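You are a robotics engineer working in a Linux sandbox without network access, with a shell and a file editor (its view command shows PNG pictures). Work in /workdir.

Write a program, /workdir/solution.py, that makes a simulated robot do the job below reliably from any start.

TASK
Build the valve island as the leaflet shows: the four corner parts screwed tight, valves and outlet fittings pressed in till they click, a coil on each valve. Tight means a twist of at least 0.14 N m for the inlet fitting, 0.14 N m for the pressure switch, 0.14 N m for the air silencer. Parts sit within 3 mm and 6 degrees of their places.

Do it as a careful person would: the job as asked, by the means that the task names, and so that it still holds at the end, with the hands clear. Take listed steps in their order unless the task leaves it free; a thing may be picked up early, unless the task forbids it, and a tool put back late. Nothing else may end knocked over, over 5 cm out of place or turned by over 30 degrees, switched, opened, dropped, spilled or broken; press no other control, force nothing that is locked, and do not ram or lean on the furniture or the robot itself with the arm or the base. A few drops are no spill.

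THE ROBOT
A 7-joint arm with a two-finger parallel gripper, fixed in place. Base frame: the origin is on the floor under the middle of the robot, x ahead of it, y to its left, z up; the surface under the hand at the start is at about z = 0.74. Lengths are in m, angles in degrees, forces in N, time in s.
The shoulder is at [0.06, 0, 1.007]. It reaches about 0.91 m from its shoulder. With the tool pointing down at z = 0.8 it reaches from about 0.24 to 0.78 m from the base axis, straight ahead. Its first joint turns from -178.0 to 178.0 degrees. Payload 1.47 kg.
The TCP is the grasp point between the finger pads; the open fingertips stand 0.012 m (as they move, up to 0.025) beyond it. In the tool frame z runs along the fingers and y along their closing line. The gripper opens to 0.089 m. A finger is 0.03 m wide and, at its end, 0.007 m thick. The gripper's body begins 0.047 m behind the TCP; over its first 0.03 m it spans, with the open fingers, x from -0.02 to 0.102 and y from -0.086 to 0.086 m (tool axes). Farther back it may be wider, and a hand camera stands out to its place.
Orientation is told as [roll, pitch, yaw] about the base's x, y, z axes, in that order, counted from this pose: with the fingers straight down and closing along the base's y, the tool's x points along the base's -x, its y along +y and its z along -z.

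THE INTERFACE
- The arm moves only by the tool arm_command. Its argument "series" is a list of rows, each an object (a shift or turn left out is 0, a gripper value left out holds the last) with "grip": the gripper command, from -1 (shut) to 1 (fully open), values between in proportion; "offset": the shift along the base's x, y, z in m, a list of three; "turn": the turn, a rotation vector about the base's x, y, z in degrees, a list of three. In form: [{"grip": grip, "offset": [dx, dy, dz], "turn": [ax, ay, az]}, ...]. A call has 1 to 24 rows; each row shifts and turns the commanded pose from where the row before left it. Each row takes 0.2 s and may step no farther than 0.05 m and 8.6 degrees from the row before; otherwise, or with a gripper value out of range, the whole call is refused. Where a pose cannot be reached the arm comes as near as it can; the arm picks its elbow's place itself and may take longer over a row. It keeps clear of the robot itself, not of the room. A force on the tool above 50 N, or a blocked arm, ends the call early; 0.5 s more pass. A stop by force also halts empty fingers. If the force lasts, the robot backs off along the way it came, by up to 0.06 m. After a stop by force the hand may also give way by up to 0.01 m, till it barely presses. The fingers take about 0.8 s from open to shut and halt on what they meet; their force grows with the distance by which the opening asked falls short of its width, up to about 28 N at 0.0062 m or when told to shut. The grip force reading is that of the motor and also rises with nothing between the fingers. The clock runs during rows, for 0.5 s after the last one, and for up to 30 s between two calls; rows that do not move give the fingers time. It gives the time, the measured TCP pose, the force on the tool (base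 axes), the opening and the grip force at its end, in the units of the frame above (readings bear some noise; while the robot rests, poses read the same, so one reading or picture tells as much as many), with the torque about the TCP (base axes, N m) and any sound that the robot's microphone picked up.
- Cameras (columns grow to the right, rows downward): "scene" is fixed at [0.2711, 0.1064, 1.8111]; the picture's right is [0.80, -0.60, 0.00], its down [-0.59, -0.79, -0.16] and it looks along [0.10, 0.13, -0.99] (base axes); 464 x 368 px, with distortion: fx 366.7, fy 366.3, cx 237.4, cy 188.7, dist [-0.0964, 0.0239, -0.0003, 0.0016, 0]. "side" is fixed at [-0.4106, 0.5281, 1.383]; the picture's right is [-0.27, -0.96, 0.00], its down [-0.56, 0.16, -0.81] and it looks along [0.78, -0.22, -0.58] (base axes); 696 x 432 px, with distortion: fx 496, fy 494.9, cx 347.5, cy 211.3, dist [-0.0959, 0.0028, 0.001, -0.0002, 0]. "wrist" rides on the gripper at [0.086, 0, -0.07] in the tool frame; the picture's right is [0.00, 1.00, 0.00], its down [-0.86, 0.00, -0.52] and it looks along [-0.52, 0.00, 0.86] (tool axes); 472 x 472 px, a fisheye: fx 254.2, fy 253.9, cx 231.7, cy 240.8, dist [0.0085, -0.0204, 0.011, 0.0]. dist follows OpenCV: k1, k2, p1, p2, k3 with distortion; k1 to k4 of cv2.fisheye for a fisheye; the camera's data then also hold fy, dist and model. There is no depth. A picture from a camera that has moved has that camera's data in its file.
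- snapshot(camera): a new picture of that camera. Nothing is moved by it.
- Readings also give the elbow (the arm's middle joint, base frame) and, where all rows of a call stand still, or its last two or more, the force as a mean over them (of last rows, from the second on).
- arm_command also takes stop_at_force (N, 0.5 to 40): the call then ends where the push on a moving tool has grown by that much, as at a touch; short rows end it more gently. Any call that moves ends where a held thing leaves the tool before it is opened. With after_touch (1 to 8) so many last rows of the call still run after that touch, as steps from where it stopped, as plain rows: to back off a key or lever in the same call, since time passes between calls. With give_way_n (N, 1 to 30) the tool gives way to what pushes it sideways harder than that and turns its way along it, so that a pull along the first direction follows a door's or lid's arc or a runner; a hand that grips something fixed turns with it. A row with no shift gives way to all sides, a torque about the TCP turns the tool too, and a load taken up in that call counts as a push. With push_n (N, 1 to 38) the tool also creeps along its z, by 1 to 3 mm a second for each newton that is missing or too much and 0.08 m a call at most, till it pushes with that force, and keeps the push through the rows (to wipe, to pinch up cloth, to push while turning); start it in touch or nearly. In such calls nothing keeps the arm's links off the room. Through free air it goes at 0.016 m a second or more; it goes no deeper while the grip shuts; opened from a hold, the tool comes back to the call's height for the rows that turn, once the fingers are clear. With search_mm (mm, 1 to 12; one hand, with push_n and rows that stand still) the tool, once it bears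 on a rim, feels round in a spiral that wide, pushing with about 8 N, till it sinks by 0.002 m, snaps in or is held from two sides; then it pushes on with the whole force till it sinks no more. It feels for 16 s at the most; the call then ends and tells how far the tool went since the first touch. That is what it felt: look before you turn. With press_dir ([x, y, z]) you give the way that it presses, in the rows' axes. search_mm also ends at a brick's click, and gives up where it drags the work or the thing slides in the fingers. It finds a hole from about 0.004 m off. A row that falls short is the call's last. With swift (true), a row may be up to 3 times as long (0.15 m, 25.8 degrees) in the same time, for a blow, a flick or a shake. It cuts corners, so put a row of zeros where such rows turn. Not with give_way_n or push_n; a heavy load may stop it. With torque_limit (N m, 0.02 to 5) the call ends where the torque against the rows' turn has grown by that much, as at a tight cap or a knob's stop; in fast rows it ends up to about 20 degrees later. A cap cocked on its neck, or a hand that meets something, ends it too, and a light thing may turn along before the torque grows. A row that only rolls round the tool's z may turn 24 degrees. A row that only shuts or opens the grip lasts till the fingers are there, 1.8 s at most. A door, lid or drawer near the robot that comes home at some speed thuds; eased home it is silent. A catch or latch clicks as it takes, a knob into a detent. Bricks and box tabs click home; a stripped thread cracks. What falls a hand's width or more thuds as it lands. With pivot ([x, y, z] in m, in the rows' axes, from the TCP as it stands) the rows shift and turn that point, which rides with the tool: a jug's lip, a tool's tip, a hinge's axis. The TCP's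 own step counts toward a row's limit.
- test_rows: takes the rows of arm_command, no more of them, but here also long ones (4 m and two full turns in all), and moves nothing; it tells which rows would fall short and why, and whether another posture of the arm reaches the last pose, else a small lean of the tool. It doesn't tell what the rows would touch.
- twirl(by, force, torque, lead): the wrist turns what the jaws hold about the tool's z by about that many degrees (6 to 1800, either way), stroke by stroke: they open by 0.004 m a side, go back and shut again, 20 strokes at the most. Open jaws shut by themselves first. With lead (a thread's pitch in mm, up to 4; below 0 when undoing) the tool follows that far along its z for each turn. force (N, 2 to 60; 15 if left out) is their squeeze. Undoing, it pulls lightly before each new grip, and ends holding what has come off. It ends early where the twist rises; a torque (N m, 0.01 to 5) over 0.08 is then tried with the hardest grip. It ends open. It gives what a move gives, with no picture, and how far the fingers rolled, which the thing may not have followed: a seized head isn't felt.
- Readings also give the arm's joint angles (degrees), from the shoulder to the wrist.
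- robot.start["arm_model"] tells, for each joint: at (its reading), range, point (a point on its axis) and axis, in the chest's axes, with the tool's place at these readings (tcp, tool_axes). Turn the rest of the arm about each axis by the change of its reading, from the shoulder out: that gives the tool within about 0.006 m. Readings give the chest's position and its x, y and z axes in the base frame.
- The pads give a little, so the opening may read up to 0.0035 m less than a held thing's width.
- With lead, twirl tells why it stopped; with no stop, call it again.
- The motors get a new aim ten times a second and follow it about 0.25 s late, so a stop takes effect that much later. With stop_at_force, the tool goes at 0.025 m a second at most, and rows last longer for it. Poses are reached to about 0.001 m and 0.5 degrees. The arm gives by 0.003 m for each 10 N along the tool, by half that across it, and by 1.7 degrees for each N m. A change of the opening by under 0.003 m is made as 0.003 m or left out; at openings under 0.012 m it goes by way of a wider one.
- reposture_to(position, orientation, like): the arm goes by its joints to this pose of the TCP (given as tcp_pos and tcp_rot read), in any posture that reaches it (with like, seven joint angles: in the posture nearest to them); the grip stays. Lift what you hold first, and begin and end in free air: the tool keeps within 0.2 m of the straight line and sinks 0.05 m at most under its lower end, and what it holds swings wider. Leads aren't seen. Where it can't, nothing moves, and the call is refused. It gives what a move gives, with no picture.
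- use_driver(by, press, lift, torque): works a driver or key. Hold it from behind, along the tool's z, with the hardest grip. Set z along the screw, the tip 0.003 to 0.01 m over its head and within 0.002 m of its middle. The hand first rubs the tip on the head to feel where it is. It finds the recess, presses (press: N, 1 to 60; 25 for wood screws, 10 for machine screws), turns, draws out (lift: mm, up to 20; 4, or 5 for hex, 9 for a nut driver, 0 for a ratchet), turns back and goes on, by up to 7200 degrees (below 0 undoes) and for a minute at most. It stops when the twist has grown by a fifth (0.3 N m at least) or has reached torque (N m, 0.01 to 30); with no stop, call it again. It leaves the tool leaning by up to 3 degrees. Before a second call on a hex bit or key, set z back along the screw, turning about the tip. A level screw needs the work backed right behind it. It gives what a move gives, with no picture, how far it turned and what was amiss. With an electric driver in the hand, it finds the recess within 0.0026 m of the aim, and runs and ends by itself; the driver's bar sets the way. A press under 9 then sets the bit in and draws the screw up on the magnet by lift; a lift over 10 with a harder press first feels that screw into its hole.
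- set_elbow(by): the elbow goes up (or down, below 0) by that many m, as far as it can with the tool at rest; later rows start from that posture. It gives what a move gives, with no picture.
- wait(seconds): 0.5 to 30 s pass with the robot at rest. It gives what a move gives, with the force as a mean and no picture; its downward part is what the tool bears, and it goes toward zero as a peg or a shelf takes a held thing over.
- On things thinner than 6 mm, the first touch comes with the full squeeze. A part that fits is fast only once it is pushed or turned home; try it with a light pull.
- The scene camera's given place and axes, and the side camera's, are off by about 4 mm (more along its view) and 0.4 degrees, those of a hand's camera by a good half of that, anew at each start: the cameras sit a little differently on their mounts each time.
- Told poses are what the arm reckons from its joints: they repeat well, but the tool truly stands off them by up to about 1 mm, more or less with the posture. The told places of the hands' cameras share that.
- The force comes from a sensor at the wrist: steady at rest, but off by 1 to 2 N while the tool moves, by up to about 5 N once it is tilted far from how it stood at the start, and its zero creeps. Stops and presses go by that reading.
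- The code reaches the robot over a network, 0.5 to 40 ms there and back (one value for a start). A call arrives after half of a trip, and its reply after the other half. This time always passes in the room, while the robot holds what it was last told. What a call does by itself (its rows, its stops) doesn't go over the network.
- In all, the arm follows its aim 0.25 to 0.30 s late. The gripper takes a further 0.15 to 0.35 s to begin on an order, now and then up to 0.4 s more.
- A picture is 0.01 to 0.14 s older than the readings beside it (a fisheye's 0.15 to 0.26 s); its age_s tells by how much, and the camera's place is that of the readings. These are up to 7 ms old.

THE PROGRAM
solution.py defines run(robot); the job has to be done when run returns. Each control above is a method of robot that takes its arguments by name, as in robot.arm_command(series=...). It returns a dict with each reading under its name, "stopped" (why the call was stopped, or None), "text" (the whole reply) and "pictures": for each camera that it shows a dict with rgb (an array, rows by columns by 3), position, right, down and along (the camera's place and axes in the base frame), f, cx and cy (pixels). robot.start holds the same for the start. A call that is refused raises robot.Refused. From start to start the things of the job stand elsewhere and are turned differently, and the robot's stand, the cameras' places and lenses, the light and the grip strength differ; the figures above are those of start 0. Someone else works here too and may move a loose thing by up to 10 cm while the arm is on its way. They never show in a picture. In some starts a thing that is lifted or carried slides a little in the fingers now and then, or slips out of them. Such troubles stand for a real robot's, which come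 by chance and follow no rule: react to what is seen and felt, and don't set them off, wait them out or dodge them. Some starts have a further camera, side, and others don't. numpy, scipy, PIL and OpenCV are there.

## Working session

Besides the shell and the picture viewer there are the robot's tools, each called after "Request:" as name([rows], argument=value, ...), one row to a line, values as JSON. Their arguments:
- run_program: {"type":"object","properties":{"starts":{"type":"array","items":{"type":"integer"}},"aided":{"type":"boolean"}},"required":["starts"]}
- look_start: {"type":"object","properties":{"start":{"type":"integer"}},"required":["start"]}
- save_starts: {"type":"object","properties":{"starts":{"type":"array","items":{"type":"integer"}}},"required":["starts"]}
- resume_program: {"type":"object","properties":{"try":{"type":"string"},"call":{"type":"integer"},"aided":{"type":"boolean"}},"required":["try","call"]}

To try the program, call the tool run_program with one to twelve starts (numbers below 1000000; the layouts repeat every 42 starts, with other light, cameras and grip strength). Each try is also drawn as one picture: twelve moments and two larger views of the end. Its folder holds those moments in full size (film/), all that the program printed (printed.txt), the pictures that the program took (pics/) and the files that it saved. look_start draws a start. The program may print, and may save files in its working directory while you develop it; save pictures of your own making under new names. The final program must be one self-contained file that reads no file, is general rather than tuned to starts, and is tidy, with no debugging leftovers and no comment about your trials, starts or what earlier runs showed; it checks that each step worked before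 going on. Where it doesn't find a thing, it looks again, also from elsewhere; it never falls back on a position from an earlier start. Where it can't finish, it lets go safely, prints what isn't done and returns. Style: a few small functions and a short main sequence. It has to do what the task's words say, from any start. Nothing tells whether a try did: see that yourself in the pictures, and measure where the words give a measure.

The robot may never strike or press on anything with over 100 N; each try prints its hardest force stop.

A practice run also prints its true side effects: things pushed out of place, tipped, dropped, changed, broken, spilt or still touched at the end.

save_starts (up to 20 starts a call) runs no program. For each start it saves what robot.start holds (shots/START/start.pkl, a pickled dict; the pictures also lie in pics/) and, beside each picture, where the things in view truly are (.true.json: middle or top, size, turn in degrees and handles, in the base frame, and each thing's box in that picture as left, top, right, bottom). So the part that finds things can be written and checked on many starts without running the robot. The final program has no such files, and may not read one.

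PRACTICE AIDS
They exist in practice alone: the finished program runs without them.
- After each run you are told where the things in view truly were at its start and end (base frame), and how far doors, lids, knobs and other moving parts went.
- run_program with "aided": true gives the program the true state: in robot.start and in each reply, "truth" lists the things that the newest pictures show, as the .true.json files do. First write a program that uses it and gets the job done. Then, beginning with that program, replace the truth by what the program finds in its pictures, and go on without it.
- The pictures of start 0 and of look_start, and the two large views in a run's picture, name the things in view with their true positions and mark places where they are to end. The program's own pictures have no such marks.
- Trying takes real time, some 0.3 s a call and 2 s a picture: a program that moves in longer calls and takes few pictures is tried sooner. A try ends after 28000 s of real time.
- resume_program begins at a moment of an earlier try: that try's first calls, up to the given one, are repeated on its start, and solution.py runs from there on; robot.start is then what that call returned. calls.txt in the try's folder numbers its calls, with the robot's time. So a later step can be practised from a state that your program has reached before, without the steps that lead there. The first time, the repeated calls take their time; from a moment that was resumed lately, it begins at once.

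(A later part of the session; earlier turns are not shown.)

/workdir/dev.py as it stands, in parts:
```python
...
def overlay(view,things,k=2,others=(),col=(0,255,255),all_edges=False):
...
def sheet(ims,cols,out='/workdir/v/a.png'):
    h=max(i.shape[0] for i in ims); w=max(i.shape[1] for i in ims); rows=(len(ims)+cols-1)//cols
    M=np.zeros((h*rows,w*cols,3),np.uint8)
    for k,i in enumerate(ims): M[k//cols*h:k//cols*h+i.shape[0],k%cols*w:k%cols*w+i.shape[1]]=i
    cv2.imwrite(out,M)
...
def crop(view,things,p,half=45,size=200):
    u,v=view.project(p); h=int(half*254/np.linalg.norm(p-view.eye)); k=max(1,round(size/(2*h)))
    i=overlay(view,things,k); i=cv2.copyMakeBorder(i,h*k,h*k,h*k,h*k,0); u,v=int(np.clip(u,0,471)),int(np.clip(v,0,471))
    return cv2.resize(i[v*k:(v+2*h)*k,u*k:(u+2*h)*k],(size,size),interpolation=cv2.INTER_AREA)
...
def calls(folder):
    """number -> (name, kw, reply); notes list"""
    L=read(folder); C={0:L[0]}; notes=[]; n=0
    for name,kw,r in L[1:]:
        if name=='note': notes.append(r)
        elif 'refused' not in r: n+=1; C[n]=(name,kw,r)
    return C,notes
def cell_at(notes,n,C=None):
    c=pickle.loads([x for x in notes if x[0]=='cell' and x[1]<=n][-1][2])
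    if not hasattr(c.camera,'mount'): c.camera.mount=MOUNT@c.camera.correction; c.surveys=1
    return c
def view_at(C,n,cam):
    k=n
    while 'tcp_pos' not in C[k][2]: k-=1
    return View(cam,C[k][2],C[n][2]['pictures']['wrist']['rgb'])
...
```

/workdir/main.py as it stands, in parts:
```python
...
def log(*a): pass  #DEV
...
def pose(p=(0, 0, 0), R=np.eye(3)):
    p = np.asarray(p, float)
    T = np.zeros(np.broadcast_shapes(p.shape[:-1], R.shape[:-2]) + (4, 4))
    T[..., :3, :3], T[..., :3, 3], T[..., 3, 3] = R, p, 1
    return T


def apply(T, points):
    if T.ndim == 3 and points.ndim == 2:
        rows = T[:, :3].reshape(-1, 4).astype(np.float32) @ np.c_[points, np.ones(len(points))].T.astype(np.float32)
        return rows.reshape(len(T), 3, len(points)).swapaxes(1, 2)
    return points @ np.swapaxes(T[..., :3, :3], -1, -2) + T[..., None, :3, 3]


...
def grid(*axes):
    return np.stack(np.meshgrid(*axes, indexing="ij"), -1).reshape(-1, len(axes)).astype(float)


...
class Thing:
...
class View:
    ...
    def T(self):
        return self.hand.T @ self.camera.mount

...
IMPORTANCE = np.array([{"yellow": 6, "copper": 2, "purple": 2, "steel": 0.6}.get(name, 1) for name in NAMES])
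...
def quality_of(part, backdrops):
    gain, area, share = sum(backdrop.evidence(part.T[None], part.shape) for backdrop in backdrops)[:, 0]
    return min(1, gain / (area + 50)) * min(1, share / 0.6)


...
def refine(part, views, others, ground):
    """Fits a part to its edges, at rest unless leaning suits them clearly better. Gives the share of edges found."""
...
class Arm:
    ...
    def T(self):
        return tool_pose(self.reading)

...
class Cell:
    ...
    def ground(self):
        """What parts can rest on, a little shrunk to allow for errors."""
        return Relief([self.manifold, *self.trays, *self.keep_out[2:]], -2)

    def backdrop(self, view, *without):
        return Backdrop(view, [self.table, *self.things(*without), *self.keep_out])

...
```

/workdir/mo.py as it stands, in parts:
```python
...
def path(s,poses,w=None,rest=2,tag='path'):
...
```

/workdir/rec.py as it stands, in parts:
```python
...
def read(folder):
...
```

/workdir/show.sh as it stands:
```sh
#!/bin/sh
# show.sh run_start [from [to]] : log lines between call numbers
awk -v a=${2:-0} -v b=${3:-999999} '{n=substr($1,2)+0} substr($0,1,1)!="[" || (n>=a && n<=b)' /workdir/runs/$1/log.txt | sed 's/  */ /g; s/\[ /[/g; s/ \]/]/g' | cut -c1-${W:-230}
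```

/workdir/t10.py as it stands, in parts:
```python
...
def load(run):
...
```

View /workdir/v/a.png

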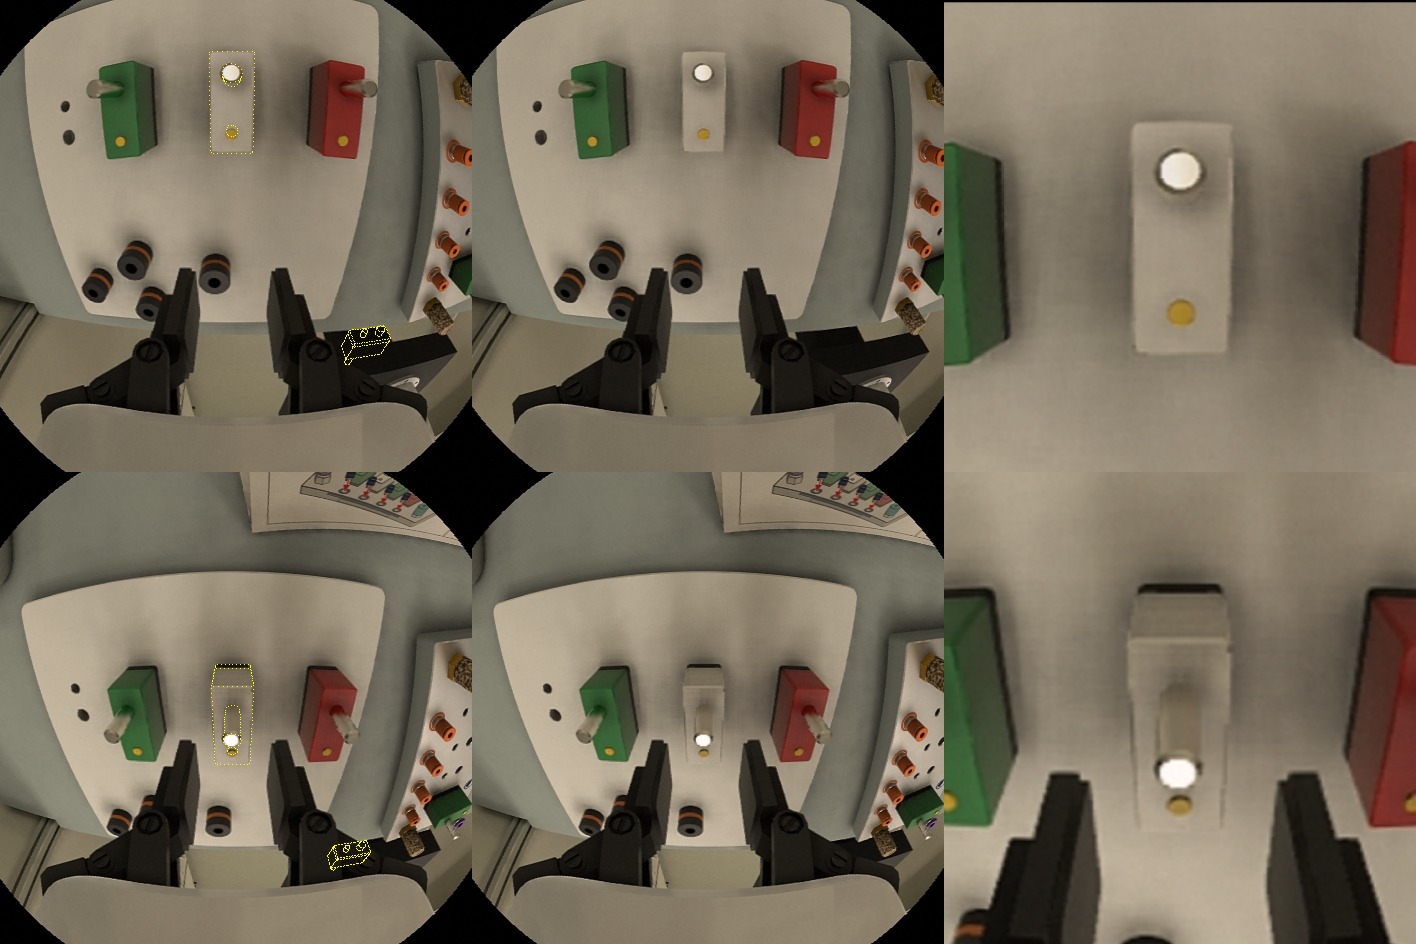

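```bash
cd /workdir && cat > t13.py <<'E'
from dev import *
import re
for f in sorted(glob.glob('runs/02[34]_start*')):
    if not os.path.isdir(f): continue
    C,N=calls(f)
    seen=[]
    for x in N:
        if x[0]=='cell':
            c=pickle.loads(x[2]); 
            corners=apply(np.linalg.inv(c.frame)@c.table.T, grid([-1,1],[-1,1],[0])*c.table.shape.half[0])[:,:2].round().astype(int).tolist()
            corners=sorted(corners)
            if corners not in seen: seen.append(corners)
    print(f[5:],np.round(np.linalg.norm(c.trays[0].T[:3,3]-c.trays[1].T[:3,3])), seen[:2],flush=True)
E
python3 t13.py
```

```text
023_start10 600.0 [[[-384, 465], [-377, -210], [855, 478], [862, -197]], [[-388, -197], [-388, 479], [848, -196], [848, 480]]]
023_start11 595.0 [[[-381, -193], [-372, 450], [860, -210], [869, 433]], [[-378, 436], [-375, -206], [847, 442], [850, -200]]]
023_start12 595.0 [[[-384, -203], [-384, 421], [853, -203], [853, 422]], [[-388, -201], [-386, 423], [849, -203], [850, 421]]]
023_start14 603.0 [[[-377, -179], [-360, 443], [851, -214], [868, 408]], [[-375, -179], [-360, 439], [851, -209], [866, 408]]]
023_start16 600.0 [[[-377, 386], [-371, -213], [846, 398], [851, -201]], [[-378, -201], [-377, 396], [847, -203], [848, 394]]]
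023_start21 600.0 [[[-375, -193], [-370, 379], [853, -203], [857, 369]], [[-381, -192], [-371, 362], [852, -213], [861, 341]]]
023_start22 579.0 [[[-402, 358], [-397, -208], [829, 369], [834, -198]]]
023_start24 599.0 [[[-373, 455], [-370, -241], [843, 460], [846, -236]]]
023_start25 622.0 [[[-388, 429], [-374, -208], [859, 458], [874, -179]]]
023_start26 604.0 [[[-383, 471], [-382, -205], [853, 474], [855, -202]]]
023_start30 608.0 [[[-363, -193], [-361, 477], [857, -196], [858, 475]], [[-367, -195], [-364, 476], [859, -199], [861, 472]]]
023_start9 608.0 [[[-387, -142], [-348, 463], [849, -222], [888, 384]], [[-388, -157], [-359, 451], [853, -217], [882, 390]]]
024_start27 587.0 [[[-395, -254], [-372, 519], [824, -290], [847, 483]], [[-396, -175], [-375, 512], [840, -213], [861, 474]]]
024_start28 600.0 [[[-380, 482], [-378, -198], [852, 485], [854, -195]], [[-373, -203], [-373, 485], [851, -204], [851, 484]]]
024_start29 606.0 [[[-379, 350], [-375, -215], [853, 359], [857, -206]], [[-375, 346], [-368, -215], [857, 362], [864, -199]]]
024_start31 607.0 [[[-387, 483], [-368, -244], [843, 515], [862, -213]], [[-388, 486], [-373, -207], [837, 512], [852, -182]]]
024_start32 616.0 [[[-383, 356], [-371, -207], [847, 383], [859, -180]], [[-384, 361], [-370, -208], [847, 389], [860, -179]]]
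024_start33 606.0 [[[-367, 431], [-364, -200], [853, 436], [855, -195]]]
024_start36 602.0 [[[-384, 363], [-374, -212], [847, 384], [857, -190]]]
024_start38 581.0 [[[-401, -154], [-370, 566], [821, -207], [853, 512]], [[-402, -160], [-367, 560], [820, -220], [856, 499]]]
024_start39 615.0 [[[-381, -180], [-327, 537], [845, -273], [900, 444]], [[-367, -196], [-347, 500], [849, -231], [868, 465]]]
024_start40 606.0 [[[-378, 357], [-366, -203], [847, 385], [860, -175]]]
024_start41 594.0 [[[-386, 479], [-383, -201], [838, 484], [841, -196]], [[-391, -198], [-380, 497], [840, -219], [852, 477]]]
024_start51 605.0 [[[-383, -138], [-339, 466], [857, -229], [901, 376]], [[-382, -142], [-345, 459], [843, -217], [880, 384]]]
```

```bash
cd /workdir && grep -n "survey\|TROUBLE" runs/024_start31/log.txt | cut -c1-250; cat > t14.py <<'E'
from dev import *
import re
ims=[]
for f,n in (('024_start39',429),('024_start31',None)):
    C,N=calls('runs/'+f); lines=open(f'runs/{f}/log.txt').read().split('\n')
    n=n or [int(re.match(r'\[(\d+) ',l)[1]) for l in lines if ' survey ' in l][0]
    c=cell_at(N,n); p=[p for p in c.parts if p.kind=='white valve'][0]
    ns=[k for k in C if C[k][0]=='snapshot' and k<=n][-8:]
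    V=[view_at(C,k,c.camera) for k in ns]
    V.sort(key=lambda v:np.linalg.norm(v.eye-p.middle))
    ims+=[overlay(v,[p,c.table],1) for v in V[:2]]+[crop(V[0],[p],p.middle,70,472)]
    print(p.middle,p.quality,p.info)
sheet(ims,3)
E
python3 t14.py
```

```text
3:[36 53] survey 20 of 20 green valve [124, 412, 751] 0.00 q0.69 e0.63; silencer [684, 288, 752] 0.00 q0.88 e0.70; white valve [-211, 624, 767] -0.00 q0.72 e0.36; switch [633, 353, 752] 0.00 q0.75 e0.76; blue fitting [456, 16, 747] -0.00 q0.60 e0.79
154:[283 826] TROUBLE no free way
156:[310 868] survey 11 of 11 green valve [123, 413, 751] -0.00 q0.58 e0.60; coil [-76, 591, 767] 1.00 q0.38 e0.77; blue fitting [455, 17, 747] -0.00 q0.56 e0.78
236:[450 1156] TROUBLE the part slipped out of the jaws
238:[478 1196] survey 7 of 7 blue fitting [456, 17, 747] -0.00 q0.67 e0.87
[284.50590242 598.29787857 766.69352362] 0.7001994360300781 (0.3593003891704049, 0.20350961371674597)
[-211.23072705  624.44691345  766.67105415] 0.7245188852584458 (0.3503011316464251, 0.358720369312438)
```

View /workdir/v/a.png

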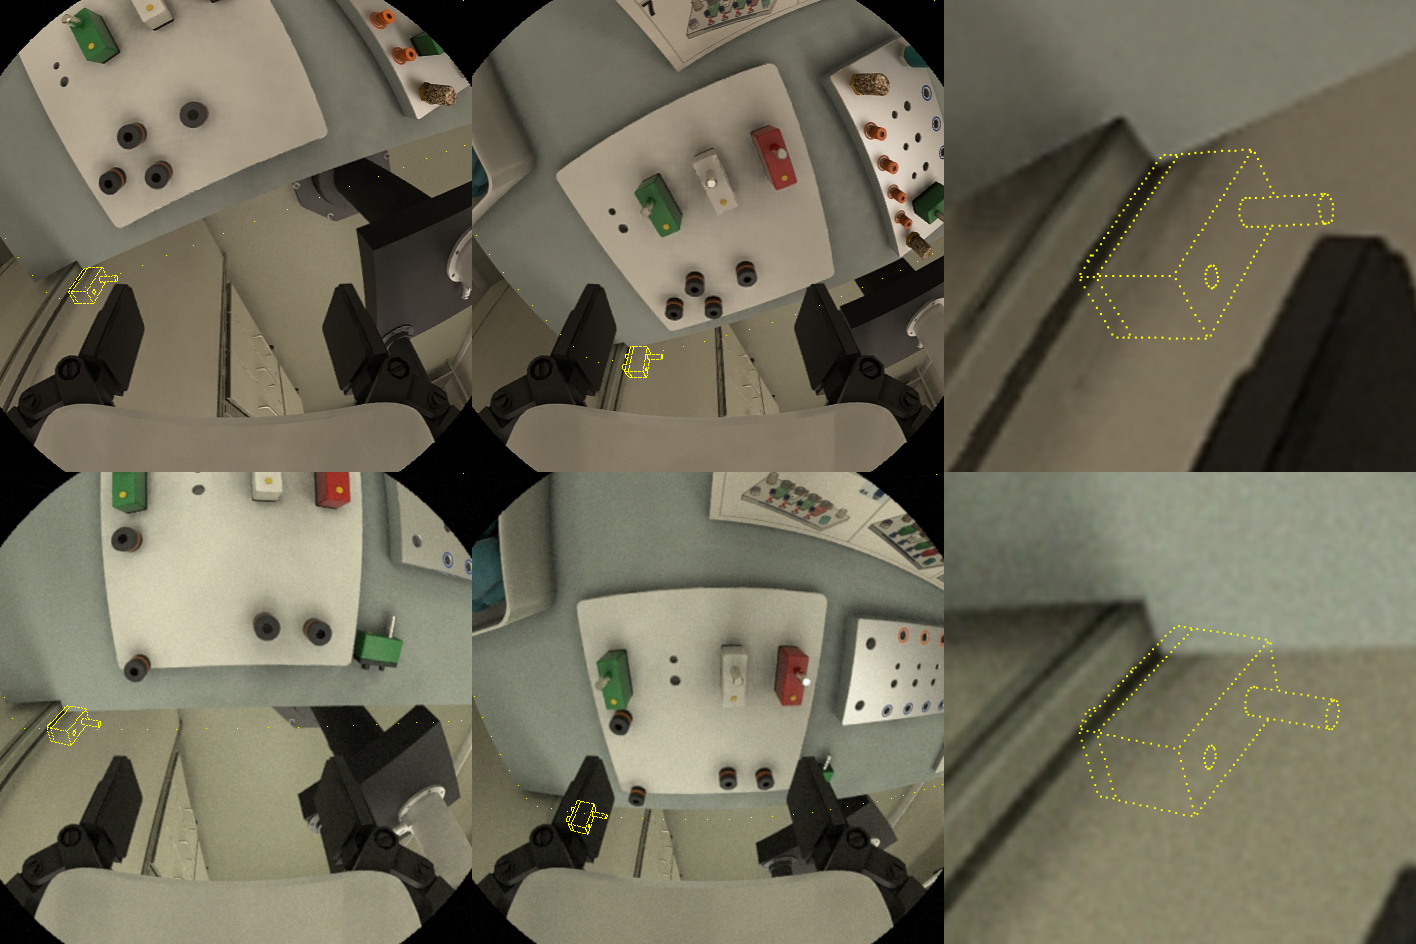

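```bash
cd /workdir && W=170 ./show.sh 024_start27 150 300 | head -90; cat src/d_arm.py
```

```text
[151 430] manifold 0.95 [0.32 0.25 0.07] yaw 0.13
[153 434] TROUBLE the part slipped out of the jaws
[157 440] options [(1.12, [344.0, 343.0]), (1.11, [344.0, 343.0]), (0.16, [314.0, 306.0])]
[181 473] survey 18 of 18 switch [650, 348, 752] 0.00 q0.80 e0.76; coil [151, 368, 751] 0.00 q0.52 e0.82; coil [42, 452, 767] 1.00 q0.35 e0.72; blue fitting [466, 31, 759
[181 473] MOUNT ('inlet', -113, -40, -9)
[181 473] plan inlet [383. 457. 789.] up 1.0 cost 0.0 True 33 [55. 560. 820. 215. -0. -0.] -> []
[185 505] merits [1.29 1.32] [np.float64(0.42), np.float64(0.45)]
[185 505] seen inlet [383.8 456. 767.] up 1.0 moved 1.0
[189 513] grip 20.8 for 21.5 short 0 F [0.66 0.23 -0.14]
[189 513] held off [0.18 0.01 -0.26]
[191 514] circle [20]
[192 585] twirl h 5.39 off [0.53 0.34] F [-0.3 0. -0.] 96.8 ['fingers rolled: 1068.0', 'strokes: 8', 'stopped: the twist at the wrist rose to the torque asked for']
[196 590] manifold 0.78 [0.07 -0.23 0.28] yaw 0.05
[196 590] seated 0.7 [0.01 0.04 0.26]
[196 590] MOUNT ('switch', 113, -40, -9)
[196 590] plan switch [650. 348. 752.] up 0.0 cost 0.57 True 36 [30. 688. 770. 105. 0. -20.] -> [24. 546. 796. 275. 0. 70.]
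[200 600] merits [1.55 1.55] [np.float64(0.82), np.float64(0.82)]
[200 600] seen switch [629.1 368.6 751.9] up -0.0 moved 1.0
[204 609] grip 25.2 for 23.9 short 0 F [-0.31 -0.22 -0.16]
[204 609] held off [0.01 -0.14 0.47]
[209 621] elbow 26 14.8 [-0.2 0.2 -0.7]
[211 622] in hand 0.75 0.95 first [-0. -0.1 -0.9] slid [-0. 0. -0.1] 0.4
[213 626] set down [0.3 -0.1 -1.4] F [-0.5 -0.1 -0.2]
[216 631] plan switch [550. 238. 786.] up 1.0 cost 0.0 True 36 [26. 545. 809. 304. -0. -0.] -> []
[220 636] merits [1.59 1.59] [np.float64(0.78), np.float64(0.79)]
[220 636] seen switch [550.3 237.5 756.1] up 1.0 moved 0.8
[224 644] grip 24.4 for 23.7 short 0 F [-0.39 -0.09 0.09]
[224 644] held off [-0.09 0.51 0.14]
[228 650] manifold 0.93 [-0.1 0.48 -0.16] yaw 0.08
[231 654] manifold 0.95 [0.13 -0.1 0.07] yaw -0.06
[231 654] in hand 0.57 0.62 first [-0.1 0. 1.5] slid [-0. 0. 1.2] 0.9
[232 656] over (0, 0) h 11.05 off [-0.42 -0.09] F [-0.4 -0.2 0.4] 
[233 660] pushed h 7.95 off [0.31 -0.] F [0. -0.6 -4.] 
[234 663] again h 7.85 off [0.29 -0.34] F [-0.4 -1.2 -8.1] 
[236 664] manifold 0.95 [0.14 -0.14 0.04] yaw 0.03
[236 664] in hand 0.57 0.57 first [-0.1 0. 1.5] slid [-0. 0. 1.] 0.9
[237 666] over (0, 0) h 11.82 off [-0.23 -0.01] F [-0.2 -0.4 0.6] 
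[238 670] pushed h 7.72 off [0.85 -0.29] F [0.7 -0.6 -4.8] 
[239 674] again h 7.42 off [1.02 -0.11] F [-1.1 -0. -8.1] 
[241 675] manifold 0.95 [-1.15 -1.6 -0.19] yaw 0.35
[241 675] in hand 0.57 0.58 first [-0.1 0. 1.5] slid [-0. -0. -0.9] 0.4
[242 676] over (-1.8, 0) h 7.41 off [-3.36 0.44] F [4.3 0.5 12.1] 
[243 680] pushed h 7.32 off [-4.4 0.52] F [0.1 -1.4 -5.1] 
[244 684] again h 7.02 off [-3.02 0.25] F [0.5 -0.6 -7.8] 
[246 685] manifold 0.08 [-0.68 -1.16 -0.12] yaw 0.21
[246 685] TROUBLE the manifold is not where it was
[249 691] in hand 0.57 0.42 first [-0.1 0. 1.5] slid [-0.1 -0.1 -0.3] -3.0
[251 695] set down [-0.1 0.3 1.9] F [-0.4 0.1 0.1]
[258 708] options [(1.21, [345.0, 336.0]), (0.2, [356.0, 328.0]), (0.19, [330.0, 340.0])]
[282 741] survey 17 of 17 coil [151, 368, 751] 0.00 q0.54 e0.86; coil [35, 559, 767] 1.00 q0.38 e0.76; blue fitting [465, 25, 747] 0.00 q0.57 e0.77; coil [41, 452, 767] 1
[282 741] MOUNT ('switch', 113, -40, -9)
[282 741] plan switch [553. 236. 786.] up 1.0 cost 0.0 True 36 [26. 547. 809. 304. -0. 0.] -> []
[286 777] merits [1.6 1.59] [np.float64(0.77), np.float64(0.77)]
[286 777] seen switch [552.7 236.4 756.1] up 1.0 moved 0.4
[290 785] grip 24.8 for 23.7 short 0 F [-0.48 0.06 0.45]
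[290 785] held off [-0.85 0.62 -0.14]
[294 792] elbow 14 16.5 [0.1 -0.6 1.3]
[296 793] manifold 0.94 [-0.11 0.16 -0.26] yaw 0.03
[299 797] manifold 0.95 [0.26 0.23 0.53] yaw 0.0
[299 797] in hand 0.61 0.53 first [-0.1 0. 1.5] slid [-0. 0. -1.1] 0.7
[300 799] over (0, 0) h 10.65 off [-0.78 0.39] F [-0.3 -0.3 0.6] 

# ---------------------------------------------------------------- moving

AXIS = np.array([60.0, 0.0, 0.0])
OPEN = 88.8


class Trouble(Exception):
    """A step that did not work out."""


class Relief:
    """The height of the highest thing over every square millimetre."""
    CORNER, SIZE = (-500, -900), (1700, 2100)

    def __init__(self, things, grow=0):
        self.z = np.full(self.SIZE, TABLE, np.float32)
        for thing in things:
            (x, y), patch = self.patch(thing.shape, thing.T.tobytes())
            window = self.z[x:x + patch.shape[0], y:y + patch.shape[1]]
            np.maximum(window, patch, out=window)
        self.z = (cv2.dilate if grow >= 0 else cv2.erode)(self.z, np.ones((2 * abs(grow) + 1,) * 2))

    @classmethod
    @lru_cache(60)
    def patch(cls, shape, packed_pose):
        thing = Thing("", np.frombuffer(packed_pose).reshape(4, 4), shape)
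        hull = apply(thing.T, shape.hull)[:, :2] - cls.CORNER
        low, high = (np.clip(v, 0, cls.SIZE).astype(int) for v in (hull.min(0) - 1, hull.max(0) + 3))
        points = grid(np.arange(low[0], high[0]), np.arange(low[1], high[1]), [0]) + np.r_[cls.CORNER, 0]
        eye = points.mean(0) + 1e6 * Z
        depth = np.concatenate([cast([thing], eye, row - eye)[0] for row in np.array_split(points, len(points) // 2000 + 1)])
        return low, (1e6 * (1 - np.minimum(depth, 1))).reshape(high - low).astype(np.float32)

    def at(self, points):
        x, y = ((points[..., k] + (0.5 - self.CORNER[k])).astype(np.int32) for k in (0, 1))
        return self.z.take(x * self.SIZE[1] + y, mode="clip")

    def gap(self, points):
        """How far each set of points stays above everything."""
        return (points[..., 2] - self.at(points)).min(-1)


def to_polar(T):
    """Azimuth, radius and height of tool poses, then yaw from the azimuth, roll and tilt."""
    x, y, z = np.moveaxis(T[..., :3, 3] - AXIS, -1, 0)
    azimuth = np.degrees(np.arctan2(y, x))
    yaw, roll, tilt = Rotation.from_matrix(T[..., :3, :3] @ FINGERS_DOWN).as_euler("ZXY", degrees=True).T
    return np.stack([azimuth, np.hypot(x, y), z, (yaw - azimuth) % 360, roll, tilt], -1)


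def from_polar(values):
    azimuth, radius, z, yaw, roll, tilt = np.moveaxis(np.asarray(values, float), -1, 0)
    p = AXIS + about(Z, azimuth) @ X * radius[..., None] + np.multiply.outer(z, Z)
    return pose(p, about(Z, azimuth + yaw) @ about(X, roll) @ about(Y, tilt) @ FINGERS_DOWN)


def between(corners, step=47, angle=8.2):
    """Tool poses along a chain of polar corners, no more than a row apart."""
    poses = []
    for a, b in zip(corners[:-1], corners[1:]):
        fine = from_polar(np.linspace(a, b, 21))
        way = np.linalg.norm(np.diff(fine[:, :3, 3], axis=0), axis=1).max()
        roll = np.degrees(Rotation.from_matrix(fine[1:, :3, :3] @ fine[:-1, :3, :3].transpose(0, 2, 1)).magnitude()).max()
        poses += list(from_polar(np.linspace(a, b, int(np.ceil(20 * max(way / step, roll / angle) - 1e-3)) + 1))[1:])
    return np.array(poses or [from_polar(corners[-1])])


class Kinematics:
    def __init__(self, start):
        model, chest, origin = start["arm_model"], np.array(start["chest axes"]).T, np.array(start["chest position"])
        self.at, self.limits = np.array(model["at"]), np.array(model["range"]).T
        self.points, self.axes = (np.array(model["point"]) @ chest.T + origin) * 1000, unit(np.array(model["axis"]) @ chest.T)
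        self.tool = pose((chest @ model["tcp"] + origin) * 1000, chest @ np.array(model["tool_axes"]).T)

    def forward(self, q):
        T, points, axes = np.tile(np.eye(4), (len(q), 1, 1)), [], []
        for point, axis, angle in zip(self.points, self.axes, (q - self.at).T):
            points.append(spot(T, point))
            axes.append(T[:, :3, :3] @ axis)
            R = about(axis, angle)
            T = T @ pose(point - R @ point, R)
        return T @ self.tool, np.stack(points, 1), np.stack(axes, 1)

    def solve(self, poses):
        """Joint angles with the elbow up, a strain (infinite where out of reach) and points round the wrist."""
        wrist, polar = poses[:, :3, 3] - 230 * poses[:, :3, 2] - AXIS, to_polar(poses)
        q = np.tile([0.0, 10, 0, 105, 0, 65, 0], (len(poses), 1))
        q[:, 0] = np.degrees(np.arctan2(wrist[:, 1], wrist[:, 0]))
        q[:, 6] = 180 - polar[:, 3]
        moving = [0, 1, 3, 4, 5, 6]
        for _ in range(16):
            T, points, axes = self.forward(q)
            twist = Rotation.from_matrix(poses[:, :3, :3] @ T[:, :3, :3].transpose(0, 2, 1)).as_rotvec()
            error = np.hstack([(poses - T)[:, :3, 3] / 300, twist])
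            J = np.concatenate([np.cross(axes, T[:, None, :3, 3] - points) / 300, axes], 2)[:, moving]
            step = np.linalg.solve(J @ J.transpose(0, 2, 1) + 1e-3 * np.eye(6), J @ error[..., None])[..., 0]
            q[:, moving] += np.degrees(step / np.maximum(1, np.abs(step).max(1, keepdims=True) / 0.4))
        excess = np.c_[(np.abs(q[:, 6]) - 125) / 40, (np.abs(q[:, 4]) - 60) / 50, (45 - q[:, 5]) / 30,
                       (q[:, 5] - 115) / 25, (55 - q[:, 3]) / 22, (q[:, 3] - 145) / 34].clip(0)
        fine = (np.linalg.norm(error, axis=1) < 3e-3) & (excess.max(1) < 1)
        joints = np.stack([points[:, 6], points[:, 5], 0.7 * points[:, 5] + 0.3 * points[:, 3]], 1)
        return q, np.where(fine, (excess ** 2).sum(1), np.inf), (joints[:, :, None] + 60 * directions(20)).reshape(len(q), -1, 3)


class Arm:
    """Moves the tool through poses and keeps the newest reading."""

    def __init__(self, robot):
        self.robot, self.reading, self.aim = robot, robot.start, tool_pose(robot.start)
        self.kinematics, self.heard = Kinematics(robot.start), ""

    @property
    def T(self):
        return tool_pose(self.reading)

    @property
    def width(self):
        return self.reading["width"] * 1000

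    @property
    def force(self):
        return np.array(self.reading.get("mean force", self.reading["contact_force"]))

    def send(self, name, **arguments):
        self.reading = getattr(self.robot, name)(**arguments)
        self.heard += self.reading["text"].partition("heard")[2].split("\n")[0]
        if "left the tool" in (self.reading["stopped"] or ""):
            self.aim = self.T
            raise Trouble("the part slipped out of the jaws")

    def call(self, name, **arguments):
        """Calls a control that leaves the arm wherever it ends."""
        self.send(name, **arguments)
        self.aim = self.T
        return self.reading["stopped"] or ""

    def follow(self, poses, width=None, rest=0, **options):
        """Steps through the poses; gives the reason if that ended early."""
        rows = []
        for T in poses:
            twist = Rotation.from_matrix(T[:3, :3] @ self.aim[:3, :3].T).as_rotvec(degrees=True)
            rows.append({"offset": ((T - self.aim)[:3, 3] / 1000).tolist(), "turn": twist.tolist()})
            self.aim = T
        rows += [{} for _ in range(rest)]
        if width is not None:
            rows[0]["grip"] = float(np.clip(2 * width / OPEN - 1, -1, 1))
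        for first in range(0, len(rows), 24):
            self.send("arm_command", series=rows[first:first + 24], **options)
            if self.reading["stopped"] or "out of reach" in self.reading["text"]:
                self.aim = self.T
                return self.reading["stopped"] or "out of reach"
        return None

    def shift(self, by, step=40, **options):
        n = int(np.linalg.norm(by) / step) + 1
        return self.follow(pose(np.outer(np.arange(1, n + 1) / n, by)) @ self.aim, **options)

    def settle(self):
        """In free air: takes half of the difference between the measured pose and the aim as lasting."""
        twist = Rotation.from_matrix(self.T[:3, :3] @ self.aim[:3, :3].T).as_rotvec(degrees=True)
        self.aim = nudged(self.aim, np.r_[(self.T - self.aim)[:3, 3], twist] / 2)

    def grip(self, width):
        self.follow([], width, rest=1)

    def push(self, force, twist=0.0):
        """Presses along the tool and yields to the sides; a twist to and fro lets a chamfer find its way."""
        swings = (0, 0, 0, 0, 0, 0, 1, 1, -1, -1, -1, -1, 1, 1, 0, 0) if twist else (0,) * 10
        self.call("arm_command", series=[{"turn": [0, 0, twist * k]} for k in swings], push_n=force, give_way_n=1)

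    def raise_elbow(self):
        """Undoes the elbow's drift to the side."""
        q = self.kinematics.solve(self.aim[None])[0]
        sag = self.kinematics.forward(q)[1][0, 3, 2] - self.reading["elbow"][2] * 1000
        if sag > 12:
            aim = self.aim
            self.call("set_elbow", by=min(0.3, sag / 1000))
            log("elbow", round(sag), self.reading["joint angles"][2], (self.T - aim)[:3, 3].round(1))  #DEV
            self.follow([aim], rest=2)

    def repost(self, T):
        """Goes to a pose in free air by the joints, ending with the elbow up."""
        q = self.kinematics.solve(T[None])[0][0]
        angles = Rotation.from_matrix(T[:3, :3] @ FINGERS_DOWN).as_euler("xyz", degrees=True)
        self.call("reposture_to", position=(T[:3, 3] / 1000).tolist(), orientation=angles.tolist(), like=q.tolist())

    def route(self, start, goal, relief, points):
        """Poses from start to goal that carry the points (tool axes) over everything, or None."""
        a, b = to_polar(start), to_polar(goal)
        hubs = [np.r_[v[0], np.clip(v[1], 300, 600), v[2], np.clip(v[3], 35, 325), 0, 0] for v in (a, b)]
        upright = np.abs(np.r_[a[4:], b[4:]]).max() < 20 or abs(a[3] - b[3]) < 40
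        for middle in ([[], hubs] if upright else [hubs]):
            corners = np.array([a, *middle, b])
            lift = max(0, 8 - relief.gap(apply(between(corners, 14, 4), points)).min())
            poses = between(np.vstack([a, corners + lift * np.eye(6)[2], b]) if lift else corners)
            q, strain, wrist = self.kinematics.solve(poses)
            if np.isfinite(strain[min(2, len(poses) - 1):]).all() and relief.gap(wrist).min() > 0 and poses[:, 2, 3].max() < 1150:
                return poses
        return None
```

```bash
cd /workdir && cat > t15.py <<'E'
import re,glob,numpy as np
rows=[]
for f in sorted(glob.glob('runs/02[1-4]_start*/log.txt')):
    L=open(f).read().split('\n')
    for a,b in zip(L,L[1:]):
        m=re.search(r'merits \[(.*?)\]',a)
        if m and 'seen' in b:
            ms=[float(x) for x in m[1].split()]; kind=re.search(r'seen ([a-z ]+?) \[',b)[1]; moved=float(b.split()[-1])
            rows.append((f[5:-8],a.split()[0],kind,ms,moved))
print(len(rows))
for r in rows:
    if r[4]>4 and 'start39' not in r[0]: print(r)
print('low kept'); 
for r in rows:
    if r[4]<=4 and r[3][0]<0.95: print(r)
E
python3 t15.py
```

```text
893
('021_start19', '[1665', 'red valve', [-0.36, 1.48], 86.6)
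('021_start19', '[1814', 'coil', [1.44, 1.46], 31.8)
('021_start19', '[1910', 'blue fitting', [1.35, 1.3], 4.1)
('021_start19', '[1930', 'blue fitting', [-0.28, 1.36], 8.1)
('023_start11', '[99', 'silencer', [0.8, 1.21], 5.0)
('023_start11', '[579', 'switch', [1.27, 1.59], 4.6)
('023_start11', '[599', 'switch', [1.48, 1.54], 4.6)
('023_start11', '[1028', 'orange fitting', [0.47, 1.19], 5.0)
('023_start11', '[1178', 'white valve', [0.29, 0.93], 6.7)
('023_start11', '[1367', 'white valve', [0.55, 0.84], 4.6)
('023_start11', '[1406', 'green valve', [1.06, 1.45], 5.0)
('023_start11', '[1474', 'coil', [0.61, 1.45], 5.3)
('023_start11', '[1822', 'coil', [0.69, 1.44], 5.1)
('023_start12', '[547', 'blue fitting', [0.52, 1.35], 28.3)
('023_start12', '[660', 'blue fitting', [0.55, 1.3], 20.3)
('023_start12', '[680', 'blue fitting', [-0.28, 1.3], 8.6)
('023_start14', '[705', 'blue fitting', [0.44, 1.43], 6.3)
('023_start16', '[275', 'orange fitting', [0.5, 1.28], 4.5)
('023_start16', '[445', 'white valve', [0.23, 0.93], 58.6)
('023_start16', '[861', 'blue fitting', [0.41, 1.34], 14.0)
('023_start22', '[454', 'red valve', [1.12, 1.34], 59.0)
('023_start22', '[584', 'coil', [1.32, 1.29], 31.7)
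('023_start26', '[297', 'orange fitting', [0.26, 1.21], 6.6)
('023_start26', '[389', 'green valve', [-0.08, 1.54], 30.3)
('023_start26', '[577', 'coil', [1.3, 1.36], 31.6)
('023_start26', '[602', 'coil', [1.3, 1.34], 31.6)
('023_start26', '[718', 'blue fitting', [0.21, 1.23], 7.7)
('023_start30', '[561', 'coil', [1.29, 1.31], 32.1)
('023_start30', '[667', 'blue fitting', [0.53, 1.4], 9.2)
('023_start30', '[730', 'blue fitting', [0.57, 1.5], 4.3)
('023_start9', '[98', 'silencer', [0.59, 1.39], 4.7)
('023_start9', '[147', 'silencer', [0.42, 1.35], 6.3)
('023_start9', '[198', 'silencer', [0.54, 1.35], 10.5)
('024_start27', '[685', 'coil', [1.38, 1.42], 31.5)
('024_start27', '[783', 'blue fitting', [1.18, 1.19], 8.9)
('024_start31', '[337', 'green valve', [1.32, 1.51], 58.9)
('024_start32', '[198', 'switch', [-0.05, 1.58], 17.3)
('024_start33', '[147', 'silencer', [0.56, 1.05], 9.5)
('024_start33', '[151', 'silencer', [1.07, 1.35], 9.7)
('024_start33', '[333', 'orange fitting', [0.07, 1.26], 7.2)
('024_start33', '[703', 'blue fitting', [0.49, 1.41], 4.9)
('024_start36', '[618', 'blue fitting', [0.61, 1.47], 30.3)
('024_start38', '[186', 'switch', [0.03, 1.4], 16.2)
('024_start41', '[510', 'coil', [1.36, 1.32], 32.4)
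('024_start51', '[330', 'orange fitting', [0.13, 1.1], 20.2)
('024_start51', '[482', 'green valve', [-0.95, 1.51], 89.8)
('024_start51', '[955', 'blue fitting', [-0.9, 1.45], 21.1)
low kept
('023_start10', '[291', 'white valve', [0.6, 0.64], 1.1)
('023_start10', '[547', 'blue fitting', [0.61, 1.46], 3.5)
('023_start11', '[221', 'silencer', [0.77, 1.32], 2.7)
('023_start11', '[362', 'silencer', [0.84, 1.3], 3.1)
('023_start11', '[1240', 'white valve', [0.94, 0.8], 2.7)
('023_start11', '[1371', 'white valve', [0.88, 0.96], 0.6)
('023_start12', '[370', 'white valve', [0.71, 0.61], 0.6)
('023_start14', '[321', 'white valve', [0.84, 0.87], 0.7)
('023_start21', '[366', 'white valve', [0.69, 0.78], 2.4)
('023_start22', '[358', 'white valve', [0.65, 0.66], 1.7)
('023_start24', '[307', 'white valve', [0.81, 0.82], 0.6)
('023_start25', '[358', 'white valve', [0.83, 0.9], 0.7)
('023_start26', '[366', 'white valve', [0.86, 0.64], 0.8)
('023_start30', '[369', 'white valve', [0.53, 0.53], 0.4)
('024_start27', '[472', 'white valve', [0.93, 0.92], 0.4)
('024_start28', '[406', 'white valve', [0.83, 1.02], 1.8)
('024_start29', '[397', 'white valve', [0.7, 0.78], 0.9)
('024_start31', '[314', 'white valve', [0.85, 0.89], 0.4)
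('024_start33', '[401', 'white valve', [0.6, 0.57], 0.7)
('024_start36', '[381', 'white valve', [0.93, 0.95], 0.3)
('024_start36', '[645', 'blue fitting', [0.73, 1.41], 3.7)
('024_start38', '[383', 'white valve', [0.78, 0.76], 0.4)
('024_start39', '[536', 'white valve', [0.91, 0.92], 0.4)
('024_start40', '[346', 'white valve', [0.86, 1.09], 2.2)
('024_start41', '[357', 'white valve', [0.89, 0.88], 1.0)
('024_start51', '[314', 'orange fitting', [0.94, 0.93], 0.4)
('024_start51', '[459', 'white valve', [0.72, 0.73], 1.4)
```

```bash
cd /workdir && cat > t16.py <<'E'
import re,glob,numpy as np,collections
rows=collections.defaultdict(list)
for f in sorted(glob.glob('runs/02[1-4]_start*/log.txt')):
    L=open(f).read().split('\n'); kind=None
    for i,l in enumerate(L):
        if 'MOUNT' in l: kind=re.search(r"'(.*?)'",l)[1]
        if 'in hand' in l:
            m=re.search(r'first \[(.*?)\] slid \[(.*?)\]',l); first=float(m[1].split()[2]); slid=float(m[2].split()[2])
        if ' pushed ' in l:
            h=float(re.search(r'h (\S+)',l.split('pushed')[1])[1]); j=i+1
            if 'again' in L[j]: h2=float(re.search(r'h (\S+)',L[j].split('again')[1])[1]); j+=1
            else: h2=h
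            nxt=L[j].split()[2] if len(L[j].split())>2 else ''
            rows[kind.split()[-1]].append((h,h2,first,slid,nxt,f[5:-8],l.split()[0]))
for k,v in rows.items():
    ok=np.array([r[:4] for r in v if r[4] not in('manifold',) or k=='coil'])
    print(k,len(v),'h pct',np.percentile(ok[:,1],[0,5,25,50,75,95,100]).round(1),'first',np.percentile(ok[:,2],[0,50,100]),'slid',np.percentile(ok[:,3],[0,5,50,95,100]), 'corr',np.corrcoef(ok[:,1],ok[:,2])[0,1].round(2),np.corrcoef(ok[:,1],ok[:,3])[0,1].round(2))
    for r in v:
        if (r[4]=='manifold' and k!='coil') or r[0]!=r[1] or (k=='coil' and r[1]>10): print('    ',r)
E
python3 t16.py; W=170 ./show.sh 024_start27 299 310
```

```text
fitting 189 h pct [0.3 0.5 0.8 1.  1.2 1.5 1.7] first [-2.   0.3  1.6] slid [-1.1 -0.7  0.   0.6  9.5] corr 0.52 -0.14
     (8.26, 8.26, -2.0, 0.7, 'manifold', '023_start11', '[893')
     (8.12, 8.12, -2.0, -0.4, 'manifold', '023_start11', '[897')
     (8.29, 8.29, -2.0, 0.8, 'manifold', '023_start11', '[901')
     (8.04, 8.04, -2.0, 0.3, 'manifold', '023_start11', '[905')
valve 108 h pct [-1.5  4.1  4.4  4.6  5.   5.8  8.1] first [-2.2  0.   4.5] slid [-1.   -0.12  0.2   0.82 11.5 ] corr 0.09 0.08
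     (8.63, 8.63, 0.3, -0.0, 'manifold', '023_start11', '[1253')
     (8.18, 8.18, 0.3, 0.0, 'manifold', '023_start11', '[1257')
     (8.24, 8.24, 0.3, 0.0, 'manifold', '023_start11', '[1261')
     (8.47, 8.47, 0.3, -0.1, 'manifold', '023_start11', '[1265')
     (8.12, 8.12, 0.3, -0.1, 'manifold', '023_start11', '[1269')
     (8.12, 8.12, 0.3, -0.5, 'manifold', '023_start11', '[1273')
     (8.03, 8.03, 0.3, -0.7, 'manifold', '023_start11', '[1277')
     (8.62, 8.62, 3.5, 0.0, 'manifold', '023_start11', '[1384')
     (8.5, 8.5, 3.5, -0.0, 'manifold', '023_start11', '[1388')
     (8.7, 8.7, 3.5, -0.2, 'manifold', '023_start11', '[1392')
     (7.58, 6.49, -0.6, 3.4, 'press', '023_start11', '[1463')
     (9.66, 9.66, 4.5, 0.0, 'manifold', '023_start21', '[379')
coil 94 h pct [-0.6  0.1  0.5  0.7  0.9  6.9 11.2] first [-1.1 -0.2  1.5] slid [-0.7   -0.4   -0.15   0.235  3.4  ] corr -0.09 0.2
     (11.18, 11.18, -0.3, 1.8, 'manifold', '023_start14', '[467')
silencer 47 h pct [4.  4.4 4.8 5.  5.2 5.5 5.7] first [-1.2  0.5  1.1] slid [-2.3  -0.4   0.    8.07  8.2 ] corr 0.35 -0.11
inlet 30 h pct [ 4.5  4.7  4.8  5.1  5.3  5.6 13.6] first [-0.3  0.8  1.3] slid [-0.9  -0.19  0.    5.33  7.9 ] corr -0.23 0.75
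     (13.62, 13.62, 0.3, 7.6, 'manifold', '023_start11', '[489')
     (13.32, 13.32, 0.3, 7.6, 'manifold', '023_start11', '[493')
     (13.49, 13.49, 0.3, 3.0, 'manifold', '023_start11', '[497')
     (13.34, 13.34, 0.3, 7.5, 'manifold', '023_start11', '[501')
     (13.44, 13.44, 0.3, 7.4, 'manifold', '023_start11', '[505')
     (13.61, 13.61, 0.3, 7.5, 'manifold', '023_start11', '[509')
     (13.62, 13.62, 0.3, 7.6, 'manifold', '023_start11', '[513')
switch 26 h pct [4.6 4.8 5.3 5.4 5.6 5.7 6.1] first [-0.4  1.6  2.3] slid [-1.1  -0.94 -0.2   2.16  3.3 ] corr 0.05 0.32
     (7.95, 7.85, 1.5, 1.2, 'manifold', '024_start27', '[233')
     (7.72, 7.42, 1.5, 1.0, 'manifold', '024_start27', '[238')
     (7.32, 7.02, 1.5, -0.9, 'manifold', '024_start27', '[243')
[299 797] manifold 0.95 [0.26 0.23 0.53] yaw 0.0
[299 797] in hand 0.61 0.53 first [-0.1 0. 1.5] slid [-0. 0. -1.1] 0.7
[300 799] over (0, 0) h 10.65 off [-0.78 0.39] F [-0.3 -0.3 0.6] 
[301 803] pushed h 5.35 off [-1.1 0.1] F [0. 0.9 -3.9] 
[301 803] circle [20]
[302 876] twirl h 1.45 off [-0.22 0.38] F [-0.3 0.3 -0.1] 114.9 ['fingers rolled: 1018.0', 'strokes: 8', 'stopped: the twist at the wrist rose to the torque asked for']
[306 881] manifold 0.58 [-0.29 -0.63 -0.37] yaw -0.19
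[306 881] seated 0.67 [0.07 0.09 -1.73]
[306 881] MOUNT ('orange fitting', -63, 52, -9)
[306 881] plan orange fitting [592. 69. 763.] up 1.0 cost 0.02 True 26 [7. 537. 787. 303. -0. -0.] -> []
```

```bash
cd /workdir && nproc && cat > t17.py <<'E'
"""collect white valve takes and first surveys"""
from dev import *
import re
out=[]
for f in sorted(glob.glob('runs/02[1-4]_start*/log.txt')):
    if '023_start11' in f or '023_start9/' in f: continue
    L=open(f).read().split('\n'); C=None
    done=0
    for a,b in zip(L,L[1:]):
        if 'seen white valve' in b and float(b.split()[-1])<70 or ('start39' in f and 'seen white' in b and b.startswith(('[304','[340','[464'))):
            n=int(b.split()[0][1:])
            if C is None: C,N=calls(f[:-8])
            c=cell_at(N,n); part=[p for p in c.parts if p.kind=='white valve'][0]
            ns=[k for k in C if C[k][0]=='snapshot' and k<=n][-2:]
            out.append((f[5:-8],n,c,[view_at(C,k,c.camera) for k in ns],a,b))
pickle.dump(out,open('v/white.pkl','wb')); print(len(out))
E
python3 t17.py; cat > t18.py <<'E'
from dev import *
out=pickle.load(open('v/white.pkl','rb'))
for name,n,c,views,a,b in out:
    part=[p for p in c.parts if p.kind=='white valve'][0]
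    bd=[c.backdrop(v,part) for v in views]; o=Thing(part.kind,part.T); e=refine(o,views,bd[0].things,c.ground())
    moved=Thing(part.kind,pose([14,-25,0])@part.T); e2=refine(moved,views,bd[0].things,c.ground())
    qs=[];q2=[]
    for sh,st in ((1,.6),(.4,.6),(.2,.3),(0.1,0.2)):
        IMPORTANCE[SHADE]=sh; IMPORTANCE[STEEL]=st
        qs.append(quality_of(o,bd)); q2.append(quality_of(moved,bd))
    print(name,n,round(part.T[2,2],2),'e',round(e,2),np.round(qs,2),'| off',round(e2,2),np.round(q2,2),b.split()[-1],flush=True)
E
python3 t18.py
```

```text
2
31
021_start19 525 1.0 e 0.0 [0. 0. 0. 0.] | off 0.0 [0. 0. 0. 0.] 0.3
023_start10 291 1.0 e 0.61 [-0.01  0.16  0.19  0.22] | off 0.1 [-0.85 -0.87 -0.88 -0.89] 1.1
023_start12 370 1.0 e 0.4 [0.32 0.25 0.22 0.2 ] | off 0.14 [-0.4  -0.58 -0.77 -0.9 ] 0.6
023_start14 321 1.0 e 0.46 [0.38 0.25 0.17 0.12] | off 0.09 [-0.85 -0.86 -0.86 -0.86] 0.7
023_start16 426 0.0 e 0.58 [0.73 0.72 0.73 0.74] | off 0.24 [-0.01  0.01  0.01  0.01] 0.8
023_start16 445 0.0 e 0.04 [-0.48 -0.47 -0.47 -0.47] | off 0.08 [-0.41 -0.4  -0.4  -0.4 ] 58.6
023_start16 449 0.0 e 0.04 [-0.79 -0.8  -0.8  -0.8 ] | off 0.08 [-0.59 -0.58 -0.57 -0.57] 0.3
023_start21 366 1.0 e 0.48 [ 0.21  0.09  0.03 -0.  ] | off 0.16 [-0.27 -0.57 -0.87 -1.07] 2.4
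023_start22 358 1.0 e 0.48 [0.18 0.17 0.15 0.14] | off 0.09 [-0.89 -0.87 -0.86 -0.86] 1.7
023_start24 307 1.0 e 0.44 [0.37 0.29 0.25 0.22] | off 0.09 [-0.2  -0.4  -0.64 -0.79] 0.6
023_start25 358 1.0 e 0.45 [0.38 0.28 0.2  0.15] | off 0.08 [-0.22 -0.65 -1.05 -1.3 ] 0.7
023_start26 366 1.0 e 0.46 [0.41 0.32 0.26 0.22] | off 0.08 [-0.28 -0.51 -0.78 -0.96] 0.8
023_start30 369 1.0 e 0.57 [-0.04  0.11  0.15  0.19] | off 0.07 [-0.82 -0.85 -0.87 -0.88] 0.4
024_start27 472 1.0 e 0.52 [0.42 0.32 0.26 0.21] | off 0.11 [-0.19 -0.51 -0.82 -1.05] 0.4
024_start28 406 1.0 e 0.53 [0.3  0.19 0.14 0.1 ] | off 0.1 [-0.49 -0.63 -0.8  -0.9 ] 1.8
024_start29 397 1.0 e 0.45 [0.25 0.13 0.07 0.03] | off 0.07 [-0.64 -0.68 -0.72 -0.74] 0.9
024_start31 314 1.0 e 0.46 [0.39 0.28 0.22 0.17] | off 0.09 [-0.05 -0.4  -0.75 -1.  ] 0.4
024_start32 494 1.0 e 0.51 [0.43 0.36 0.31 0.28] | off 0.07 [-0.86 -0.85 -0.86 -0.87] 0.6
024_start33 401 1.0 e 0.49 [ 0.1  -0.03 -0.14 -0.19] | off 0.05 [-0.67 -0.75 -0.8  -0.83] 0.7
024_start36 381 1.0 e 0.6 [0.33 0.28 0.24 0.22] | off 0.16 [-0.05 -0.34 -0.6  -0.78] 0.3
024_start38 383 1.0 e 0.49 [0.3  0.26 0.24 0.23] | off 0.11 [-0.55 -0.62 -0.71 -0.76] 0.4
024_start39 304 1.0 e 0.5 [ 0.22  0.1   0.02 -0.02] | off 0.11 [-0.46 -0.61 -0.82 -0.94] 356.9
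024_start39 340 1.0 e 0.61 [0.44 0.34 0.26 0.21] | off 0.1 [-0.64 -0.73 -0.88 -0.97] 357.4
024_start39 382 1.0 e 0.61 [0.41 0.29 0.2  0.14] | off 0.11 [-0.4  -0.62 -0.79 -0.9 ] 24.7
024_start39 464 1.0 e 0.61 [0.43 0.32 0.25 0.21] | off 0.13 [-0.31 -0.45 -0.65 -0.77] 356.0
024_start39 536 1.0 e 0.48 [0.43 0.36 0.31 0.27] | off 0.11 [-0.5  -0.6  -0.73 -0.81] 0.4
024_start40 328 0.2 e 0.67 [0.65 0.67 0.68 0.69] | off 0.16 [-0.28 -0.45 -0.54 -0.6 ] 1.5
024_start40 346 0.2 e 0.04 [-0.94 -0.94 -0.94 -0.94] | off 0.08 [-0.84 -0.83 -0.82 -0.81] 2.2
024_start41 357 1.0 e 0.49 [0.4  0.34 0.29 0.27] | off 0.1 [-0.34 -0.49 -0.64 -0.73] 1.0
024_start51 439 -0.0 e 0.71 [0.64 0.68 0.7  0.71] | off 0.01 [-0.58 -0.64 -0.68 -0.7 ] 0.9
024_start51 459 -0.0 e 0.01 [-0.8  -0.75 -0.71 -0.69] | off 0.01 [-0.67 -0.58 -0.5  -0.44] 1.4
```

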